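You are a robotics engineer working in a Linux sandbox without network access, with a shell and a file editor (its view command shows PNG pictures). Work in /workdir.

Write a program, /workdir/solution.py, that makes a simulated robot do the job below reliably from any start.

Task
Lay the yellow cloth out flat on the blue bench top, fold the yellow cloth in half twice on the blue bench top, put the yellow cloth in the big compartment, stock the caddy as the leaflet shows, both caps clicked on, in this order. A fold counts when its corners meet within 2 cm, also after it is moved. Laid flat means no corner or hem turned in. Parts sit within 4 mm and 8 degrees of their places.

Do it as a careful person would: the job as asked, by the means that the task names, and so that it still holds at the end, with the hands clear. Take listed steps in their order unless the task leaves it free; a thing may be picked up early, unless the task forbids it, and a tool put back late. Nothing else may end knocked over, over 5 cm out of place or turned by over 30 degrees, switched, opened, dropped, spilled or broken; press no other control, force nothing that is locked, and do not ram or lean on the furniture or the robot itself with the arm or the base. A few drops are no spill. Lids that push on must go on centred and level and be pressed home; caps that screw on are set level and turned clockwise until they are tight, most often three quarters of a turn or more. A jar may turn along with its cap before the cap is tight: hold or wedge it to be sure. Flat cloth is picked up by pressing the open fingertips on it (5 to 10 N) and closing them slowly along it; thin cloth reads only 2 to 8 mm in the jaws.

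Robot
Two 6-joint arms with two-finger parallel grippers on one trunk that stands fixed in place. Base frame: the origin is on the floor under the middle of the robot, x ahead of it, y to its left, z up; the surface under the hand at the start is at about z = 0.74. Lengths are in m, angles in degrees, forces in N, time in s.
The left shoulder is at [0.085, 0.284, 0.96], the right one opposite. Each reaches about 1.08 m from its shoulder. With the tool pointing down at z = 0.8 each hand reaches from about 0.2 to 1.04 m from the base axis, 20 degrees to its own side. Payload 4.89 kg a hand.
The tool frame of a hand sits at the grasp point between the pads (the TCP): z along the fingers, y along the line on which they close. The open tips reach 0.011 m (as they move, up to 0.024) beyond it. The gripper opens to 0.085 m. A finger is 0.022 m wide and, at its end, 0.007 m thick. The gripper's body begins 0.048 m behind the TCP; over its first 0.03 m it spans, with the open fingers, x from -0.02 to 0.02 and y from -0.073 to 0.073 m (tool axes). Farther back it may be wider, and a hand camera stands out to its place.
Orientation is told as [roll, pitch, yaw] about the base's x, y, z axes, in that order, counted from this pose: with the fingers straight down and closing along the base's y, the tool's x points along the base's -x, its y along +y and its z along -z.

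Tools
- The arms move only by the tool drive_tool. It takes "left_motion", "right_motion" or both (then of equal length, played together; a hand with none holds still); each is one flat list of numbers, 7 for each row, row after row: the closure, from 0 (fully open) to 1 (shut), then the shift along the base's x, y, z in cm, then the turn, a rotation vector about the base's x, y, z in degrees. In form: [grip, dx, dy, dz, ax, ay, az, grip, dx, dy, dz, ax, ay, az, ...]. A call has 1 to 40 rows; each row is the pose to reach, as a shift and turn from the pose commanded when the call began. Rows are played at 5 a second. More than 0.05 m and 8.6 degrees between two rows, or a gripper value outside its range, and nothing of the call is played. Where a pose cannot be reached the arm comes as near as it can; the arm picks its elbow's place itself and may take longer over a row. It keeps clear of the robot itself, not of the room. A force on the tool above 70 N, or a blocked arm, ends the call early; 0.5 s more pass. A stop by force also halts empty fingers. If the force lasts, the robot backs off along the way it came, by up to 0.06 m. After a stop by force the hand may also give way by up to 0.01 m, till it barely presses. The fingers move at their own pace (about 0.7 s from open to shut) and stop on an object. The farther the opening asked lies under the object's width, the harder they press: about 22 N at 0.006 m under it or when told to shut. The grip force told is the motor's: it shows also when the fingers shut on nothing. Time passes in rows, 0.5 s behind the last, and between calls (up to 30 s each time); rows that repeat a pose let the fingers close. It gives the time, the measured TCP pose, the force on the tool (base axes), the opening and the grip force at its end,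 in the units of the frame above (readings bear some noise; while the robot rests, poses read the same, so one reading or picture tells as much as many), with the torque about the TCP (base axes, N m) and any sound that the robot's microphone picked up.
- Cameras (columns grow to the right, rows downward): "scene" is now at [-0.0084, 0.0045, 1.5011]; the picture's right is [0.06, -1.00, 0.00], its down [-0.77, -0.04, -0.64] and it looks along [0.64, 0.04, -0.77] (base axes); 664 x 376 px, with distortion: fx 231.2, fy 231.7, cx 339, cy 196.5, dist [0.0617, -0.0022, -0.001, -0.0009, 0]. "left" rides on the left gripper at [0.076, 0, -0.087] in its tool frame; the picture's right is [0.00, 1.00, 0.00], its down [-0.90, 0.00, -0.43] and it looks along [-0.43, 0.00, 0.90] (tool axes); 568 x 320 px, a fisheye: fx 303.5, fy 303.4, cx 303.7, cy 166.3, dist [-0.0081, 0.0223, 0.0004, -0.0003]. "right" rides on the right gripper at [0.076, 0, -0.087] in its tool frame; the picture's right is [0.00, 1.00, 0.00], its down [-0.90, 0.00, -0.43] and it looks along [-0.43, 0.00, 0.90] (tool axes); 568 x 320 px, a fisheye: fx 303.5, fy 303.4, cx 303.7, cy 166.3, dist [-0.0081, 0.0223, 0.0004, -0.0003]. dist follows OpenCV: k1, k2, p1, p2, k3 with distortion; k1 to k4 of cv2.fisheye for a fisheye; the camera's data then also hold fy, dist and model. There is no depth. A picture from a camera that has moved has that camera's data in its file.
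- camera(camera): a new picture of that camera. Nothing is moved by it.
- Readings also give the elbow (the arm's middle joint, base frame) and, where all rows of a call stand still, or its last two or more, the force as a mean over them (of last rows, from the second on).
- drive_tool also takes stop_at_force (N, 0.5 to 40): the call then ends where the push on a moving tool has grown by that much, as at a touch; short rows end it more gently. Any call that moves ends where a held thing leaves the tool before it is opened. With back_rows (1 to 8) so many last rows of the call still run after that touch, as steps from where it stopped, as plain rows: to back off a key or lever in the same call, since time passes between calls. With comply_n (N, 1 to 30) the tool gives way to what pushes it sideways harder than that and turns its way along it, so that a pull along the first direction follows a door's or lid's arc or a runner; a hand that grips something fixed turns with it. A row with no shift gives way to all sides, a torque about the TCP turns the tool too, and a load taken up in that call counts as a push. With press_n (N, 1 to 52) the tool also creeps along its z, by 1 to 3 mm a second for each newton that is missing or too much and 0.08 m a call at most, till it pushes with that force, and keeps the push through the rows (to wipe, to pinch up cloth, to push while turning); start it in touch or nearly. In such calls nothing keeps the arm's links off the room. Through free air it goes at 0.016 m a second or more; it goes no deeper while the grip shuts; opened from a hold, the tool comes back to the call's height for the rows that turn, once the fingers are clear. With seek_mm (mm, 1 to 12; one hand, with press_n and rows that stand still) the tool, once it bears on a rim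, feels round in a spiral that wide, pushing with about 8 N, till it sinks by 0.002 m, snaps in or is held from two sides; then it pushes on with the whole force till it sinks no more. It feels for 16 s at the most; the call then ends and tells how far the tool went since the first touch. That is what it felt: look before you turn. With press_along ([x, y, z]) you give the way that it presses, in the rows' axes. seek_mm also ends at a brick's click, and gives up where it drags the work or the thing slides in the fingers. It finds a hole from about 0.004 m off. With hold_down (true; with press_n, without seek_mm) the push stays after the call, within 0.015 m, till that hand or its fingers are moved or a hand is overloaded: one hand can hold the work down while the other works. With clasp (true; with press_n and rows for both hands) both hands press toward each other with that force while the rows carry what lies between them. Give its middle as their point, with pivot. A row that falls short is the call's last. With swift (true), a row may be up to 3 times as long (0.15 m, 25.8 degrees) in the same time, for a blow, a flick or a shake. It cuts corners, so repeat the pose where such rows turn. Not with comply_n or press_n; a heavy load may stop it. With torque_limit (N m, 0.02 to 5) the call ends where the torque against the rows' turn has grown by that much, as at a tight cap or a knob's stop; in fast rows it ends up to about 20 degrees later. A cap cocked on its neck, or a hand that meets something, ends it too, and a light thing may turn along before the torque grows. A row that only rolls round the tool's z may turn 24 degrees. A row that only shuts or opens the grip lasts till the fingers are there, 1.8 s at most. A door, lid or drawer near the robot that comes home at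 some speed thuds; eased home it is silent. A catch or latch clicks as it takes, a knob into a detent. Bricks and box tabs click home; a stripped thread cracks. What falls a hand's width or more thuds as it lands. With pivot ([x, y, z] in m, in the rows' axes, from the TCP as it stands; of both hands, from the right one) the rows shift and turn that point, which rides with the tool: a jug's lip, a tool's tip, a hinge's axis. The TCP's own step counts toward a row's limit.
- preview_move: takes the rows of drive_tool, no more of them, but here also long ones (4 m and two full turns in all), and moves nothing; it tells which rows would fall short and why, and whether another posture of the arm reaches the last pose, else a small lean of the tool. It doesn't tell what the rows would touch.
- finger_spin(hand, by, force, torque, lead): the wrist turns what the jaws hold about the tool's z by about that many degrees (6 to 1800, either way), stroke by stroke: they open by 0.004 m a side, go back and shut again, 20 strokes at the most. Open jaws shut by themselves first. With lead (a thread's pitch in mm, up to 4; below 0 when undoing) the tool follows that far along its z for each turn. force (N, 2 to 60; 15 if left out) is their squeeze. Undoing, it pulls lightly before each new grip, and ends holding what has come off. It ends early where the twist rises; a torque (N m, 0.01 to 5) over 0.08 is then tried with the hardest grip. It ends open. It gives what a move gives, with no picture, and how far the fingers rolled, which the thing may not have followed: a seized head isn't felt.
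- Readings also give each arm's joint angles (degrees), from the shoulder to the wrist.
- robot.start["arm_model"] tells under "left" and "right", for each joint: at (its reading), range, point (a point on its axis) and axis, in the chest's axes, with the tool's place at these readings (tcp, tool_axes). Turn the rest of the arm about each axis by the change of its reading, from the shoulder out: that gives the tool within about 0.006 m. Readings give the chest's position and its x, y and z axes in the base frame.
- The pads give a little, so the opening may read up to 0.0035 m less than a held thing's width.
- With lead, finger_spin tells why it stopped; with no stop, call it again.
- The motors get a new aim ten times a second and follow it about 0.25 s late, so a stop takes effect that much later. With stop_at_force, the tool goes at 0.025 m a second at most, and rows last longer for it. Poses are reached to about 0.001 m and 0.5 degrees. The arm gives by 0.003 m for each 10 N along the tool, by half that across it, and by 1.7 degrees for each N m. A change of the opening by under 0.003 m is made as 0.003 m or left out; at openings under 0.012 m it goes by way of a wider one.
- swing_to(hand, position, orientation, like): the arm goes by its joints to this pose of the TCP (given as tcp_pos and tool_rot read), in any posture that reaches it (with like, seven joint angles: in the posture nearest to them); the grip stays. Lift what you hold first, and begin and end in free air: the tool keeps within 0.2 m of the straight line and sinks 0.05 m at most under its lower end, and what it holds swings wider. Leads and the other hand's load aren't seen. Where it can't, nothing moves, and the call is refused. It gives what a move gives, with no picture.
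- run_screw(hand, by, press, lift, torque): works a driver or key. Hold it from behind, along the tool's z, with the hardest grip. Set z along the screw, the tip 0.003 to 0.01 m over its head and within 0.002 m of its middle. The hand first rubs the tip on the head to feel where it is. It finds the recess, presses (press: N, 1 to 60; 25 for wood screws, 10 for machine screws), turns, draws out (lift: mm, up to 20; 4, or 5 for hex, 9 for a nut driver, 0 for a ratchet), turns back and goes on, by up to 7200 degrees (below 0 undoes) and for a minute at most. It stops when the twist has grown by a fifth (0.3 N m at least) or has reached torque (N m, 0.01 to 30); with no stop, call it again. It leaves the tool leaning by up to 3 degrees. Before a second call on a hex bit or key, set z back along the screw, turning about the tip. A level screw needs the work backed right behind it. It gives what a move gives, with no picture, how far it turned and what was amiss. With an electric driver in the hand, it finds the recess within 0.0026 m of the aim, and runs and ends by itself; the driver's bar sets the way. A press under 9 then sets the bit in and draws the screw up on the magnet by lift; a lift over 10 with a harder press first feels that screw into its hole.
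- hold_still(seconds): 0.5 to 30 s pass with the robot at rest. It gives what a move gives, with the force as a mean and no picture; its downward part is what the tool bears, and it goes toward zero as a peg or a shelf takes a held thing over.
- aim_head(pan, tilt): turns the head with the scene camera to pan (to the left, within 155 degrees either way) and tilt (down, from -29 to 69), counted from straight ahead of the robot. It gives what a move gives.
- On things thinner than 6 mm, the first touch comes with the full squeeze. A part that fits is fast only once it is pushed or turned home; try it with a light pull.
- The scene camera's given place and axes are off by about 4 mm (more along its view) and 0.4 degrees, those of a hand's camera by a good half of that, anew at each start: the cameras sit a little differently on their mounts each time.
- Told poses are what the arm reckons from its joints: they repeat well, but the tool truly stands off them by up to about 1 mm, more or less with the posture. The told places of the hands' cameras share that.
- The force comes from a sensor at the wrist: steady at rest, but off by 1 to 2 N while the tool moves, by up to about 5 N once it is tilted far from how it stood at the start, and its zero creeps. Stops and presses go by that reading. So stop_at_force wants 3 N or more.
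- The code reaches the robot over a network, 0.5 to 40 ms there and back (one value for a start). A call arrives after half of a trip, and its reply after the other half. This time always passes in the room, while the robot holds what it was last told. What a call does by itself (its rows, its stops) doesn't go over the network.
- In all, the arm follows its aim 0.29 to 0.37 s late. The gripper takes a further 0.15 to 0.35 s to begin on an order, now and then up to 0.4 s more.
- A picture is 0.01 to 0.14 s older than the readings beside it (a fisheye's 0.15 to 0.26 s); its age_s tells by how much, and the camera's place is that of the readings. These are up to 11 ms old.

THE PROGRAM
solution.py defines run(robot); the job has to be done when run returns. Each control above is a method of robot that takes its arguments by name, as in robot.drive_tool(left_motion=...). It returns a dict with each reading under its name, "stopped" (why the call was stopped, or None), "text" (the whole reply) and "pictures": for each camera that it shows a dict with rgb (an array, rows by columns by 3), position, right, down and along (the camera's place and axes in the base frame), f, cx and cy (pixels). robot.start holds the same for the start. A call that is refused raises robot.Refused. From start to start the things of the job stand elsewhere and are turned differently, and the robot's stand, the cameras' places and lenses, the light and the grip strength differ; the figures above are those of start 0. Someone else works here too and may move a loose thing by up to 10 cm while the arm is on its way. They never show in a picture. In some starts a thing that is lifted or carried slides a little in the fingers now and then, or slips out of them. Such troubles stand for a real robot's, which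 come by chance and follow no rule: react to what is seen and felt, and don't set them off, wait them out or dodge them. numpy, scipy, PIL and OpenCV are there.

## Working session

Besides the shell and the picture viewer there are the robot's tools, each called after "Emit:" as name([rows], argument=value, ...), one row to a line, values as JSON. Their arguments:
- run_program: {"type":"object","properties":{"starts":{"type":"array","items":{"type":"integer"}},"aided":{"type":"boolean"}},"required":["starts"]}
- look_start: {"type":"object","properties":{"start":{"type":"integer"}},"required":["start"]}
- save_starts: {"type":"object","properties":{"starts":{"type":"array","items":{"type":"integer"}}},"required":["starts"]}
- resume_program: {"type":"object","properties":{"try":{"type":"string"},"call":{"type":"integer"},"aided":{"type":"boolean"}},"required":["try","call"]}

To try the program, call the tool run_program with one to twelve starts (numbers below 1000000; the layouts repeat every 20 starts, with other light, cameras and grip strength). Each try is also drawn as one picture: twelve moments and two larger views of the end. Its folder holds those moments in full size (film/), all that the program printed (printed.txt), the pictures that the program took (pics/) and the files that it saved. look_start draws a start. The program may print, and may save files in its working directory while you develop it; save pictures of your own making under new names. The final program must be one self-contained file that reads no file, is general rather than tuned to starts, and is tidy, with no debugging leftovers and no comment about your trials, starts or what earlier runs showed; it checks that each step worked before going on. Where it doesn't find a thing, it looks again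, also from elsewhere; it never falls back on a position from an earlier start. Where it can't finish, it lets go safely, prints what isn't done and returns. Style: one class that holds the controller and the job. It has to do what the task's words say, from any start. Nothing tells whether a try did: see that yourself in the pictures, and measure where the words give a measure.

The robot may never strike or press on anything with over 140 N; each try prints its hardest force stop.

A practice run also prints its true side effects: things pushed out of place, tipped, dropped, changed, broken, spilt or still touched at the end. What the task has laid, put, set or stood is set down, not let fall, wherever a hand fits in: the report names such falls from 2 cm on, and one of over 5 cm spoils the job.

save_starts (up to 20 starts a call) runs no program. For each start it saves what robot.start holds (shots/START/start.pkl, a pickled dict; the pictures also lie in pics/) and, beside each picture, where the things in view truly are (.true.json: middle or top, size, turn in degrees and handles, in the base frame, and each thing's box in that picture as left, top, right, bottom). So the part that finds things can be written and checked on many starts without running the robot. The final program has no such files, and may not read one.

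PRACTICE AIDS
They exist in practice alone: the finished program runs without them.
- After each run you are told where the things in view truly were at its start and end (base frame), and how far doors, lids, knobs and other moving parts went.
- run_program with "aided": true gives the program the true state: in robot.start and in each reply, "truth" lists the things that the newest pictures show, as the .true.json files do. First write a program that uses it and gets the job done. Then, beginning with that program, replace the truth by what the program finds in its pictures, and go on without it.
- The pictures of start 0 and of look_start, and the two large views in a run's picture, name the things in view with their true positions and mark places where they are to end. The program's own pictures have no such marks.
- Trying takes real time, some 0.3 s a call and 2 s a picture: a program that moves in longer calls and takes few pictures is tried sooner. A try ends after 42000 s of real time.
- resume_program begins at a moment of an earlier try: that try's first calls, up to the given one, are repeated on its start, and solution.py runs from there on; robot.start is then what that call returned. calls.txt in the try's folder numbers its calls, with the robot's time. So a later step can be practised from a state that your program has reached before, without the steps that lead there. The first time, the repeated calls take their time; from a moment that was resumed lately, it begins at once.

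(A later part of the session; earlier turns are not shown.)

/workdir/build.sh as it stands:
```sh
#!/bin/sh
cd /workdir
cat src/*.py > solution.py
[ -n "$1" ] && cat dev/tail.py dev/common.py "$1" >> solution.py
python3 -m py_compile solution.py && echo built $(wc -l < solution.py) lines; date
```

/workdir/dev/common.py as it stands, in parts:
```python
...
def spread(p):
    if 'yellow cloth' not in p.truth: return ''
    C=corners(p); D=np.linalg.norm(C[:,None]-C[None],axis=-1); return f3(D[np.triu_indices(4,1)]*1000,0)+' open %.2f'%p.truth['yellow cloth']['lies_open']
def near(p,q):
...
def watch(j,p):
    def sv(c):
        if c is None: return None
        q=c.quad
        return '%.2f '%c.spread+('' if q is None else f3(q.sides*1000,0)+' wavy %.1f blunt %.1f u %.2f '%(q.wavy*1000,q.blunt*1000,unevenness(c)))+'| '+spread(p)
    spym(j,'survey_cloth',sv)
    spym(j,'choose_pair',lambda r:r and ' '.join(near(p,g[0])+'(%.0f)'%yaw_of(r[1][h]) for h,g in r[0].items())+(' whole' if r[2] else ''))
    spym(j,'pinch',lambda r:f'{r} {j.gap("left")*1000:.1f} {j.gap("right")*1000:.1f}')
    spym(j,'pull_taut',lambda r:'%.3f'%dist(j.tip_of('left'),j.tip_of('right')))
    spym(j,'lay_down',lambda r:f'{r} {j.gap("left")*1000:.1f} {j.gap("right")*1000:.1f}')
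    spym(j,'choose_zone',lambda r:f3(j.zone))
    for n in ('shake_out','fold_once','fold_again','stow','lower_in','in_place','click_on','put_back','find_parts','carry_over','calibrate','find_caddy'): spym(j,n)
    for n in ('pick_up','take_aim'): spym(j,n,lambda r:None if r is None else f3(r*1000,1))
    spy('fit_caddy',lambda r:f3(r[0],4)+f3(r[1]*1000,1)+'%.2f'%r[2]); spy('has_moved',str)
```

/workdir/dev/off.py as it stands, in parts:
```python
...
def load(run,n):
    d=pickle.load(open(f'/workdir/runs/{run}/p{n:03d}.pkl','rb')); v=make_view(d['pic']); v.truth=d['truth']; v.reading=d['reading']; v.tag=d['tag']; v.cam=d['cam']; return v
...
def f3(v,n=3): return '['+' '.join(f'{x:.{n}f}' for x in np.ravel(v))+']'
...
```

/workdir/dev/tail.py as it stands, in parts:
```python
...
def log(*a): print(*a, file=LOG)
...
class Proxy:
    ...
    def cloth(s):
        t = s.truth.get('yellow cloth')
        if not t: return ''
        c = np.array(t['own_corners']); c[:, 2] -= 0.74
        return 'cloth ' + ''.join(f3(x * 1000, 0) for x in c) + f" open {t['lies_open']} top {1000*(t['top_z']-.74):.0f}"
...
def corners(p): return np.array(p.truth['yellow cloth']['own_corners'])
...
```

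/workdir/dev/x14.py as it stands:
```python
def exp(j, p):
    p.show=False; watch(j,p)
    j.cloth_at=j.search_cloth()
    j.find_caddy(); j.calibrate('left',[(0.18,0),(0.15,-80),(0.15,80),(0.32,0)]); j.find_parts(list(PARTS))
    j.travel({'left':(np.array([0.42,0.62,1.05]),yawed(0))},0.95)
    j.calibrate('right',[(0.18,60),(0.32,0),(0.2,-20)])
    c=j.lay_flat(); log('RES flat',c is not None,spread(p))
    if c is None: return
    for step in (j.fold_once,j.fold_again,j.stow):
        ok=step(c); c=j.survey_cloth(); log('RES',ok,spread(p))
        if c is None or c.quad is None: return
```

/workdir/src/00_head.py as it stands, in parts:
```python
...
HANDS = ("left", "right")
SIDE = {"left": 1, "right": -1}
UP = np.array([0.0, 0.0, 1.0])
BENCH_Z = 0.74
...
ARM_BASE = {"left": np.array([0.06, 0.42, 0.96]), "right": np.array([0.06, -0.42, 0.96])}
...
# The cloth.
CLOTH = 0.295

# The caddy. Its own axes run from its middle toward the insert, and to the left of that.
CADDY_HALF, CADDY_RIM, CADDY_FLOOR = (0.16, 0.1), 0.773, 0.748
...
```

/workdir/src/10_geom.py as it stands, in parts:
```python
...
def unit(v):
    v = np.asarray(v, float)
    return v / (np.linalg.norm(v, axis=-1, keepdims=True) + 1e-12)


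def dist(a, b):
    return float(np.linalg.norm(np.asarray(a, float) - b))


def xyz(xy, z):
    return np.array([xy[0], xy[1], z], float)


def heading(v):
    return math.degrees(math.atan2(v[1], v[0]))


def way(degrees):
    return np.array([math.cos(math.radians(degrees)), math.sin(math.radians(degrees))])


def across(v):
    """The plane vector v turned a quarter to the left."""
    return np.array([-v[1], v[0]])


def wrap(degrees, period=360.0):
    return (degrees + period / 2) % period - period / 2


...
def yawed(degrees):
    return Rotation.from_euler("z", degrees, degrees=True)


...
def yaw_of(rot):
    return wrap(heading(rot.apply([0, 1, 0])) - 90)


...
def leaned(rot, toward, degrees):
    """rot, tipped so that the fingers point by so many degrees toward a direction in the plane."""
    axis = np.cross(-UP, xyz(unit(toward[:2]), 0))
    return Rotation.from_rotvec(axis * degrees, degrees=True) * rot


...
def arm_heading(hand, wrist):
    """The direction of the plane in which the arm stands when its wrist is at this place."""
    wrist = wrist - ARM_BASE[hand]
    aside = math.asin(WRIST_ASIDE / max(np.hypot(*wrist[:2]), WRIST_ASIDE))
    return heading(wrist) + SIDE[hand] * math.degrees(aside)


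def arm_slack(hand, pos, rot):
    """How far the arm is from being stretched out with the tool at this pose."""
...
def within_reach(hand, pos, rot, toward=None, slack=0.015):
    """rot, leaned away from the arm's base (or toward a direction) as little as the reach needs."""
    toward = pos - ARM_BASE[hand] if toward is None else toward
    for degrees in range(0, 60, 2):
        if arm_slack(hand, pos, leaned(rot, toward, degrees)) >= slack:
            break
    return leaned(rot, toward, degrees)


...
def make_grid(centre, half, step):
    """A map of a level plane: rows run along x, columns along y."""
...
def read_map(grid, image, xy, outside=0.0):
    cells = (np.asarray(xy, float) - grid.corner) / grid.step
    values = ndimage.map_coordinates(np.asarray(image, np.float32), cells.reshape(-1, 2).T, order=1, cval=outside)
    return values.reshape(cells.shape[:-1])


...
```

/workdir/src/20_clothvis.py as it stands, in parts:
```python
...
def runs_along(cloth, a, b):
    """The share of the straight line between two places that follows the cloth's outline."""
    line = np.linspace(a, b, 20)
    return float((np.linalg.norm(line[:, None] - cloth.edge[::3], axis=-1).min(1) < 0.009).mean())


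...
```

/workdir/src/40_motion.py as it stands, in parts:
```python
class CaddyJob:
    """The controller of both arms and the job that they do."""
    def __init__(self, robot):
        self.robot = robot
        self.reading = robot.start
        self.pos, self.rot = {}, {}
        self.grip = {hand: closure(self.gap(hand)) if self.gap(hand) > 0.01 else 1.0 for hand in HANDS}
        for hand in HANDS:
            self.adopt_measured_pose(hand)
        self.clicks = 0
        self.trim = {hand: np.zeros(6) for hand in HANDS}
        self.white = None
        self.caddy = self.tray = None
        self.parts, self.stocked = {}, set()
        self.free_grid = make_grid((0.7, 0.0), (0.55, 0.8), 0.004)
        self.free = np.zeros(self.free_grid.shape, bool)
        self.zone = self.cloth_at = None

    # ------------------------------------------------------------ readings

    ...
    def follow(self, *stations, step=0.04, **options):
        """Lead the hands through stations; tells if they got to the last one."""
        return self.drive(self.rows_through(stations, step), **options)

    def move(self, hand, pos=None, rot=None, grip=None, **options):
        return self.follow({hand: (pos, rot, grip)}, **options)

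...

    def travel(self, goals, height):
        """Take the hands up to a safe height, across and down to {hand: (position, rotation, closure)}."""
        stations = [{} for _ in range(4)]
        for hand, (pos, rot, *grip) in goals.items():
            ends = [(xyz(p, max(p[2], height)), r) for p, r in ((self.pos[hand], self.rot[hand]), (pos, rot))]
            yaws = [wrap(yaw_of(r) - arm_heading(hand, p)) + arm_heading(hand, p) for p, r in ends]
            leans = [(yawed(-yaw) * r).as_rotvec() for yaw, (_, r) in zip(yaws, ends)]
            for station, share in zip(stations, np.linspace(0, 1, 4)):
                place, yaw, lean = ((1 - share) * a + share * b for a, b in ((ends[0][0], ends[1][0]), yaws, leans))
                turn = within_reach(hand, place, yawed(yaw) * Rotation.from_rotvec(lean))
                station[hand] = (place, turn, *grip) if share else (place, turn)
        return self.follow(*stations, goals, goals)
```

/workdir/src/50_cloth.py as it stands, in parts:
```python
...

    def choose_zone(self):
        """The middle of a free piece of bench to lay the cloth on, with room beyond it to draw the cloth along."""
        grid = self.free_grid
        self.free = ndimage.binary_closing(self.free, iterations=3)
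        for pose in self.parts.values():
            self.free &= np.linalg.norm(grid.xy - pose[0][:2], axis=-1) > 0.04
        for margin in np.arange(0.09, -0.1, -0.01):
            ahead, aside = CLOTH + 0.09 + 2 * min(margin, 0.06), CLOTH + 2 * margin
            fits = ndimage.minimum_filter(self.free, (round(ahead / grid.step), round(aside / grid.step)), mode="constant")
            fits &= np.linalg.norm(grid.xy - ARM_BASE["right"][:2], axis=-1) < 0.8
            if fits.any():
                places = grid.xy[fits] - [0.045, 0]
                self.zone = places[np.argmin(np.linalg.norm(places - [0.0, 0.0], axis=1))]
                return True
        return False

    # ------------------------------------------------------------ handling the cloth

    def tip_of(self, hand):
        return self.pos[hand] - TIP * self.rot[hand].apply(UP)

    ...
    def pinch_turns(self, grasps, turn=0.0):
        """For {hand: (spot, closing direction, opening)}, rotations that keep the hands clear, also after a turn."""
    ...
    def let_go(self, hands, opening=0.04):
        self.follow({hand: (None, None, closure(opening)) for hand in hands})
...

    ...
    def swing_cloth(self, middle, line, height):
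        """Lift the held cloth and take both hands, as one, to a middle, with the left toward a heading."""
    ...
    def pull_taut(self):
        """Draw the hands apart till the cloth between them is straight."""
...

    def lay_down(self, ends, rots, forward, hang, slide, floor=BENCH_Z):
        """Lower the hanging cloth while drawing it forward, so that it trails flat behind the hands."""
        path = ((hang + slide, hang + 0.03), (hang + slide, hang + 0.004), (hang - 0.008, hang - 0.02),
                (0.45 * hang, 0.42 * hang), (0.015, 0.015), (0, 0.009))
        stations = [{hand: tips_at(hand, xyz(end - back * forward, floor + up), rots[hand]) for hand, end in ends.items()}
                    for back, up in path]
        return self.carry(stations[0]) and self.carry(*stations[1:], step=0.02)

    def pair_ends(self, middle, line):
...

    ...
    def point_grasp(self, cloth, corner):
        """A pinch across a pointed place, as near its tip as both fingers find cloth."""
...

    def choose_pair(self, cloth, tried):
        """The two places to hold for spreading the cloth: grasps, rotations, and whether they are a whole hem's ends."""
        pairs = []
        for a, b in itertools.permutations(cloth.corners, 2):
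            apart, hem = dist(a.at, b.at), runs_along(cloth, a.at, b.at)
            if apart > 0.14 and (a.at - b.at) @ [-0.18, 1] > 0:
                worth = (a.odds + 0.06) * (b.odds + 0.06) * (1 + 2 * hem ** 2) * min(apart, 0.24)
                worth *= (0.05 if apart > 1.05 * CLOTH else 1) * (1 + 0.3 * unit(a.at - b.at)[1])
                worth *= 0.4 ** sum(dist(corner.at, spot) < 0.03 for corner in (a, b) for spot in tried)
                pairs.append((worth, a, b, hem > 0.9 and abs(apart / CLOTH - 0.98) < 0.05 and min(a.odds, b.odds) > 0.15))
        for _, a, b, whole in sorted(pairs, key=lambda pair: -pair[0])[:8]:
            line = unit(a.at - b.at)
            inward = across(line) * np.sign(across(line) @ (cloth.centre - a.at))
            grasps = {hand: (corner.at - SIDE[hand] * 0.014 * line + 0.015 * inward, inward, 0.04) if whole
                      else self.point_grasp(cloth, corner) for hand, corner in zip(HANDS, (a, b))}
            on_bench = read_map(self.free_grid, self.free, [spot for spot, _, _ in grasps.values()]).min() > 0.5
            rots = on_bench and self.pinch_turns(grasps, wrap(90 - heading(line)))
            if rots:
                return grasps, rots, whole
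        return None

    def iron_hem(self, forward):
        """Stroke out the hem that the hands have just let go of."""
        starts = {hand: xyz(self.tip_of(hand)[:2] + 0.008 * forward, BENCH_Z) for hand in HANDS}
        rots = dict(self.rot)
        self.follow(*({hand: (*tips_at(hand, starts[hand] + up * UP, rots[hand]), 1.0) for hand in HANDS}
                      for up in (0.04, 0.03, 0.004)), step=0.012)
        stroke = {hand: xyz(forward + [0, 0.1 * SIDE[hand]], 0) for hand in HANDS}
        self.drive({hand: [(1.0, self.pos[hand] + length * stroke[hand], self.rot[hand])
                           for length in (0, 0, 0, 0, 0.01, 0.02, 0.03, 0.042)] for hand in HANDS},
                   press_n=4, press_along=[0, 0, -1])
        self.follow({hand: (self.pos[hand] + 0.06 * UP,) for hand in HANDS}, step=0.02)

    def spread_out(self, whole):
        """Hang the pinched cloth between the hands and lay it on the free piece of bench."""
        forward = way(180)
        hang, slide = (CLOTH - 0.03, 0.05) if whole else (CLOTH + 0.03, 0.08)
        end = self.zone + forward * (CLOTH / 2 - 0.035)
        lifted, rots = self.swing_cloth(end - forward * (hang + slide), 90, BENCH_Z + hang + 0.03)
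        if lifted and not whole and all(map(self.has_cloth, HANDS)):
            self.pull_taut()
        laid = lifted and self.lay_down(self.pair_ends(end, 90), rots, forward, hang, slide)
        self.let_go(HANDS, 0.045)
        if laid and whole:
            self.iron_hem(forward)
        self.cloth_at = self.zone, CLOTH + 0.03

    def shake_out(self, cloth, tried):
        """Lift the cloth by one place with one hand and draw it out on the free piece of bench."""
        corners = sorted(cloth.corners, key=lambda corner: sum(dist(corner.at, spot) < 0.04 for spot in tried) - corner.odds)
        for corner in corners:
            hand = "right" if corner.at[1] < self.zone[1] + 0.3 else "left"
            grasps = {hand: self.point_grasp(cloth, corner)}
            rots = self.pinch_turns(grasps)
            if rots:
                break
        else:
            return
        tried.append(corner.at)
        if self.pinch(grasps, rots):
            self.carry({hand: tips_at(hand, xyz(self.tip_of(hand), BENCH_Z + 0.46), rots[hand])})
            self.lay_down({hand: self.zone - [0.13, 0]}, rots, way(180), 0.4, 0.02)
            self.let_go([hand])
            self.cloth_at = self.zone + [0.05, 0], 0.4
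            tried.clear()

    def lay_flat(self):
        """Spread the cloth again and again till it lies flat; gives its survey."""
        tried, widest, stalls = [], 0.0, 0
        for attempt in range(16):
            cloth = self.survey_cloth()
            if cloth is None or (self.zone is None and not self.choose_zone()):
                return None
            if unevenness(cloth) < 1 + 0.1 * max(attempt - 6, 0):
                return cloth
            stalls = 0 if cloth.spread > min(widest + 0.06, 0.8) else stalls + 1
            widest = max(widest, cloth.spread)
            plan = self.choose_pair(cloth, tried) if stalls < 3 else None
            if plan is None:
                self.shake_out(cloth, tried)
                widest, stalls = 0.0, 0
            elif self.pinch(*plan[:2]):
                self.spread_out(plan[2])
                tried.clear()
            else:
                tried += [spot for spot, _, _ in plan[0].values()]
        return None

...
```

View /workdir/tmp/a.png

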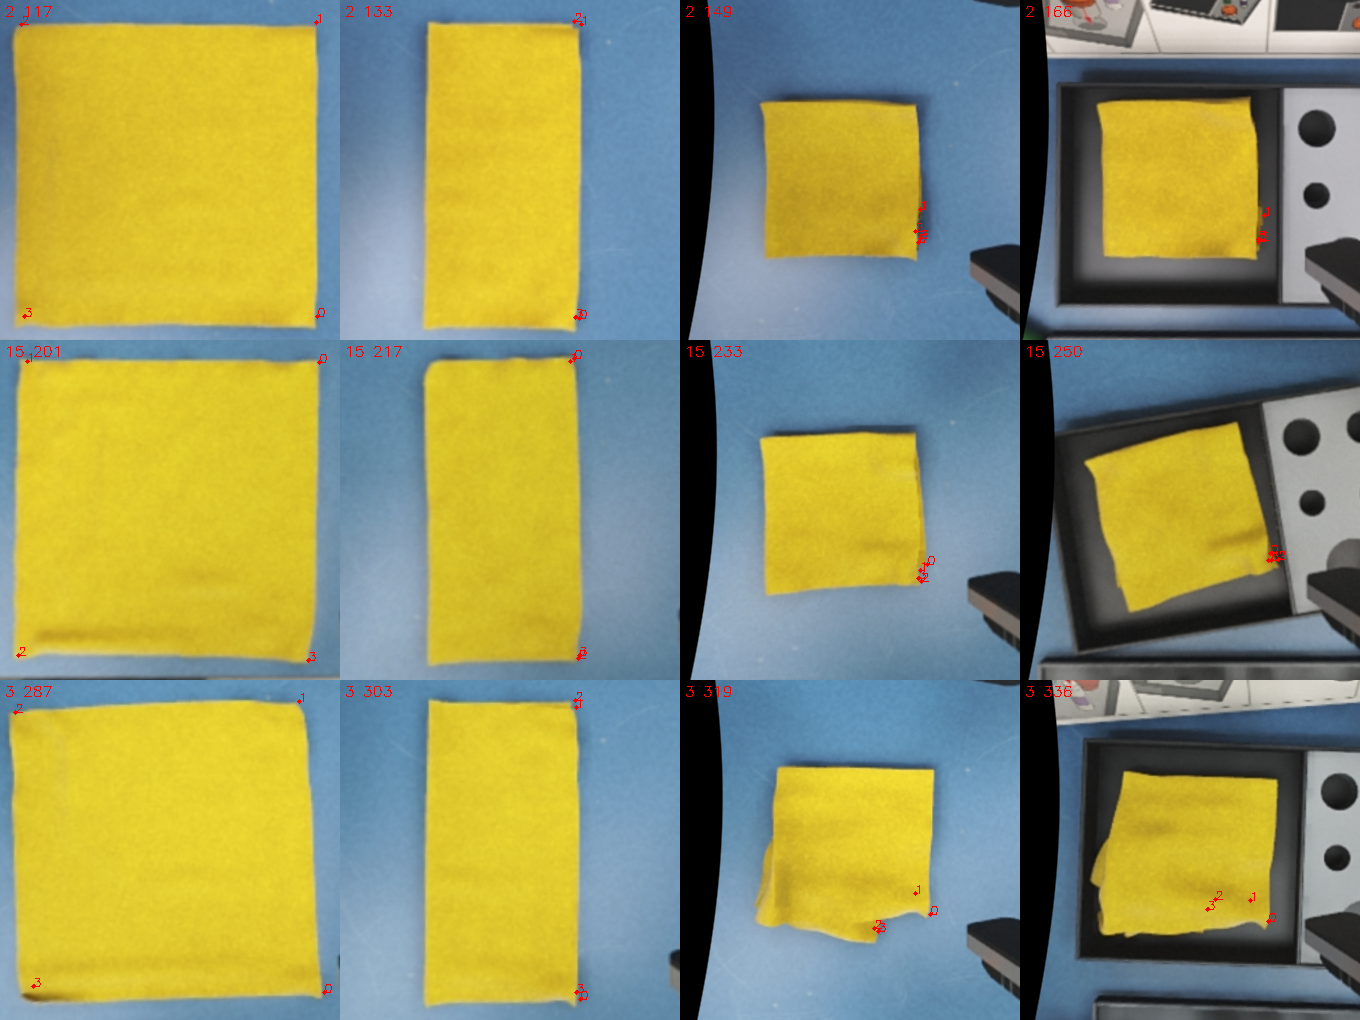

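```bash
cd /workdir; python3 - <<'E'
import re
s=open('src/50_cloth.py').read()
a=s.index('    def choose_zone(self):'); b=s.index('    # ------------------------------------------------------------ handling the cloth')
s=s[:a]+'''    def choose_zone(self):
        """The middle of a free piece of bench, near the robot, to lay the cloth on."""
        grid = self.free_grid
        self.free = ndimage.binary_closing(self.free, iterations=3)
        for pose in self.parts.values():
            self.free &= np.linalg.norm(grid.xy - pose[0][:2], axis=-1) > 0.04
        overhung = self.free | np.roll(self.free, -round(0.03 / grid.step), 0)
        margin = ndimage.distance_transform_cdt(np.pad(overhung, 1))[1:-1, 1:-1] * grid.step - CLOTH / 2
        worth = np.minimum(margin, 0.085) - 0.25 * np.linalg.norm(grid.xy, axis=-1)
        best = np.unravel_index(np.argmax(worth), grid.shape)
        self.zone = grid.xy[best]
        return margin[best] > 0

'''+s[b:]
a=s.index('    def choose_pair(self'); b=s.index('    def iron_hem(self')
s=s[:a]+'''    def choose_pair(self, cloth, tried):
        """Two places to hold for spreading the cloth: grasps, rotations, which way to lay it, and if it is a whole hem."""
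        pairs = []
        for a, b in itertools.permutations(cloth.corners, 2):
            apart, hem, line = dist(a.at, b.at), runs_along(cloth, a.at, b.at), unit(a.at - b.at)
            if apart > 0.14 and line @ [-0.18, 1] > 0:
                inward = across(line) * np.sign(across(line) @ (cloth.centre - a.at))
                worth = (a.odds + 0.06) * (b.odds + 0.06) * (1 + 2 * hem ** 2) * min(apart, 0.24)
                worth *= (0.05 if apart > 1.05 * CLOTH else 1) * (1 + 0.3 * line[1])
                worth *= 1 + 4 * hem * max(inward @ self.laid_toward, 0)
                worth *= 0.4 ** sum(dist(corner.at, spot) < 0.03 for corner in (a, b) for spot in tried)
                whole = hem > 0.9 and abs(apart / CLOTH - 0.98) < 0.05 and min(a.odds, b.odds) > 0.15
                pairs.append((worth, a, b, line, inward, whole))
        for _, a, b, line, inward, whole in sorted(pairs, key=lambda pair: -pair[0])[:8]:
            grasps = {hand: (corner.at - SIDE[hand] * 0.014 * line + 0.015 * inward, inward, 0.04) if whole
                      else self.point_grasp(cloth, corner) for hand, corner in zip(HANDS, (a, b))}
            on_bench = read_map(self.free_grid, self.free, [spot for spot, _, _ in grasps.values()]).min() > 0.5
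            rots = on_bench and self.pinch_turns(grasps, wrap(90 - heading(line)))
            if rots:
                return grasps, rots, way(0 if across(line) @ inward > 0 else 180), whole
        return None

'''+s[b:]
a=s.index('    def spread_out(self'); b=s.index('    def shake_out(self')
s=s[:a]+'''    def spread_out(self, forward, whole):
        """Hang the pinched cloth between the hands and lay it on the free piece of bench, the held hem leading."""
        hang, slide = (CLOTH - 0.03, 0.05) if whole else (CLOTH - 0.005, 0.09)
        end = self.zone + forward * (CLOTH / 2 - 0.035)
        end[0] += max(0.28 - (end - forward * (hang + slide))[0], 0)
        lifted, rots = self.swing_cloth(end - forward * (hang + slide), 90, BENCH_Z + hang + 0.03)
        if lifted and not whole and all(map(self.has_cloth, HANDS)):
            self.pull_taut()
        laid = lifted and self.lay_down(self.pair_ends(end, 90), rots, forward, hang, slide, clear=0.005 if whole else 0.009)
        self.let_go(HANDS, 0.045)
        if laid and whole:
            self.iron_hem(forward)
        self.cloth_at, self.laid_toward = (end - forward * (CLOTH / 2 - 0.035), CLOTH + 0.03), forward

'''+s[b:]
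s=s.replace("def lay_down(self, ends, rots, forward, hang, slide, floor=BENCH_Z):","def lay_down(self, ends, rots, forward, hang, slide, floor=BENCH_Z, clear=0.009):").replace("(0.015, 0.015), (0, 0.009))","(0.015, 0.015), (0, clear))")
s=s.replace("self.cloth_at = self.zone + [0.05, 0], 0.4\n","self.cloth_at, self.laid_toward = (self.zone + [0.05, 0], 0.4), np.zeros(2)\n")
s=s.replace("stalls = 0 if cloth.spread > min(widest + 0.06, 0.8) else stalls + 1","stalls = 0 if cloth.spread > min(widest + 0.06, 0.65) else stalls + 1")
s=s.replace("self.spread_out(plan[2])","self.spread_out(*plan[2:])").replace("for attempt in range(16):","for attempt in range(LAYS):")
open('src/50_cloth.py','w').write(s)
s=open('src/00_head.py').read().replace("CLOTH = 0.295\n","CLOTH = 0.295\nLAYS = 16                                        # tries at laying it flat\n"); open('src/00_head.py','w').write(s)
s=open('src/40_motion.py').read()
s=s.replace("        self.zone = self.cloth_at = None\n","        self.zone = self.cloth_at = None\n        self.laid_toward = np.zeros(2)\n")
a=s.index('    def travel(self')
s=s[:a]+'''    def route(self, goals, height):
        """Stations that take the hands up to a safe height, across and down to {hand: (position, rotation, closure)}."""
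        stations = [{} for _ in range(4)]
        for hand, (pos, rot, *grip) in goals.items():
            ends = [(xyz(p, max(p[2], height)), r) for p, r in ((self.pos[hand], self.rot[hand]), (pos, rot))]
            yaws = [wrap(yaw_of(r) - arm_heading(hand, p)) + arm_heading(hand, p) for p, r in ends]
            leans = [(yawed(-yaw) * r).as_rotvec() for yaw, (_, r) in zip(yaws, ends)]
            for station, share in zip(stations, np.linspace(0, 1, 4)):
                place, yaw, lean = ((1 - share) * a + share * b for a, b in ((ends[0][0], ends[1][0]), yaws, leans))
                turn = within_reach(hand, place, yawed(yaw) * Rotation.from_rotvec(lean))
                station[hand] = (place, turn, *grip) if share else (place, turn)
        return stations + [goals, goals]

    def draw_back(self, hand, height):
        """Bring a hand a little toward its own shoulder, away from the other one and from the end of its reach."""
        home = xyz(ARM_BASE[hand][:2] + [0.4, 0.0], max(self.pos[hand][2], height))
        self.move(hand, self.pos[hand] + 0.02 * UP + 0.02 * unit(home - self.pos[hand]))
        self.move(hand, xyz(self.pos[hand], home[2]))
        self.move(hand, self.pos[hand] + min(0.15, dist(home, self.pos[hand])) * unit(home - self.pos[hand]))

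    def travel(self, goals, height):
        """Take the hands to their goals over a safe height; where they are held up, draw back and try again."""
        if self.follow(*self.route(goals, height)):
            return True
        for hand in HANDS:
            self.draw_back(hand, height)
        return all(self.follow(*self.route({hand: goal}, height)) for hand, goal in goals.items())
'''
open('src/40_motion.py','w').write(s)
s=open('src/10_geom.py').read()
s=s.replace('''    for degrees in range(0, 60, 2):
        if arm_slack(hand, pos, leaned(rot, toward, degrees)) >= slack:
            break
    return leaned(rot, toward, degrees)''','''    best = -np.inf, rot
    for degrees in range(0, 60, 2):
        turn = leaned(rot, toward, degrees)
        best = max(best, (arm_slack(hand, pos, turn), turn), key=lambda choice: choice[0])
        if best[0] >= slack:
            break
    return best[1]''')
open('src/10_geom.py','w').write(s)
s=open('dev/common.py').read()
s=s.replace("+(' whole' if r[2] else ''))","+(' whole' if r[3] else '')+(' far' if r[2][0]>0 else ' near'))")
s=s.replace("f3(D[np.triu_indices(4,1)]*1000,0)+' open","f3(D[np.triu_indices(4,1)]*1000,0)+' z'+f3((C[:,2]-.74)*1000,0)+' open")
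s+='''    f0=j.iron_hem
    def iron(fw):
        C=corners(p); o=[]
        for h in HANDS:
            t=j.tip_of(h)[:2]; c=C[np.linalg.norm(C[:,:2]-t,axis=1).argmin()]; o.append(f3([(c[:2]-t)@fw*1000,(c[1]-t[1])*SIDE[h]*1000,(c[2]-.74)*1000],0))
        log('  > released',*o,spread(p)); return f0(fw)
    j.iron_hem=iron
'''
open('dev/common.py','w').write(s)
s=open('dev/x14.py').read().replace("p.show=False;","global LAYS; LAYS=9; p.show=False;"); open('dev/x14.py','w').write(s)
E
python3 - <<'E'
exec(open('/workdir/dev/off.py').read())
for run,free in pickle.load(open('/workdir/tmp/free.pkl','rb')).items():
    j=CaddyJob.__new__(CaddyJob); j.free=free; j.free_grid=make_grid((0.7, 0.0), (0.55, 0.8), 0.004); j.parts={}
    print(run,j.choose_zone(),f3(j.zone))
E
./build.sh dev/x14.py
```

```text
020_start0 True [0.580 -0.162]
020_start1 True [0.524 -0.306]
020_start13 True [0.584 -0.142]
020_start15 True [0.632 -0.254]
020_start17 True [0.484 -0.202]
020_start2 True [0.628 -0.202]
020_start3 True [0.476 -0.202]
020_start5 True [0.632 -0.150]
020_start7 True [0.576 -0.306]
020_start9 True [0.572 -0.302]
built 1605 lines
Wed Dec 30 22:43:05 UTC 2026
```

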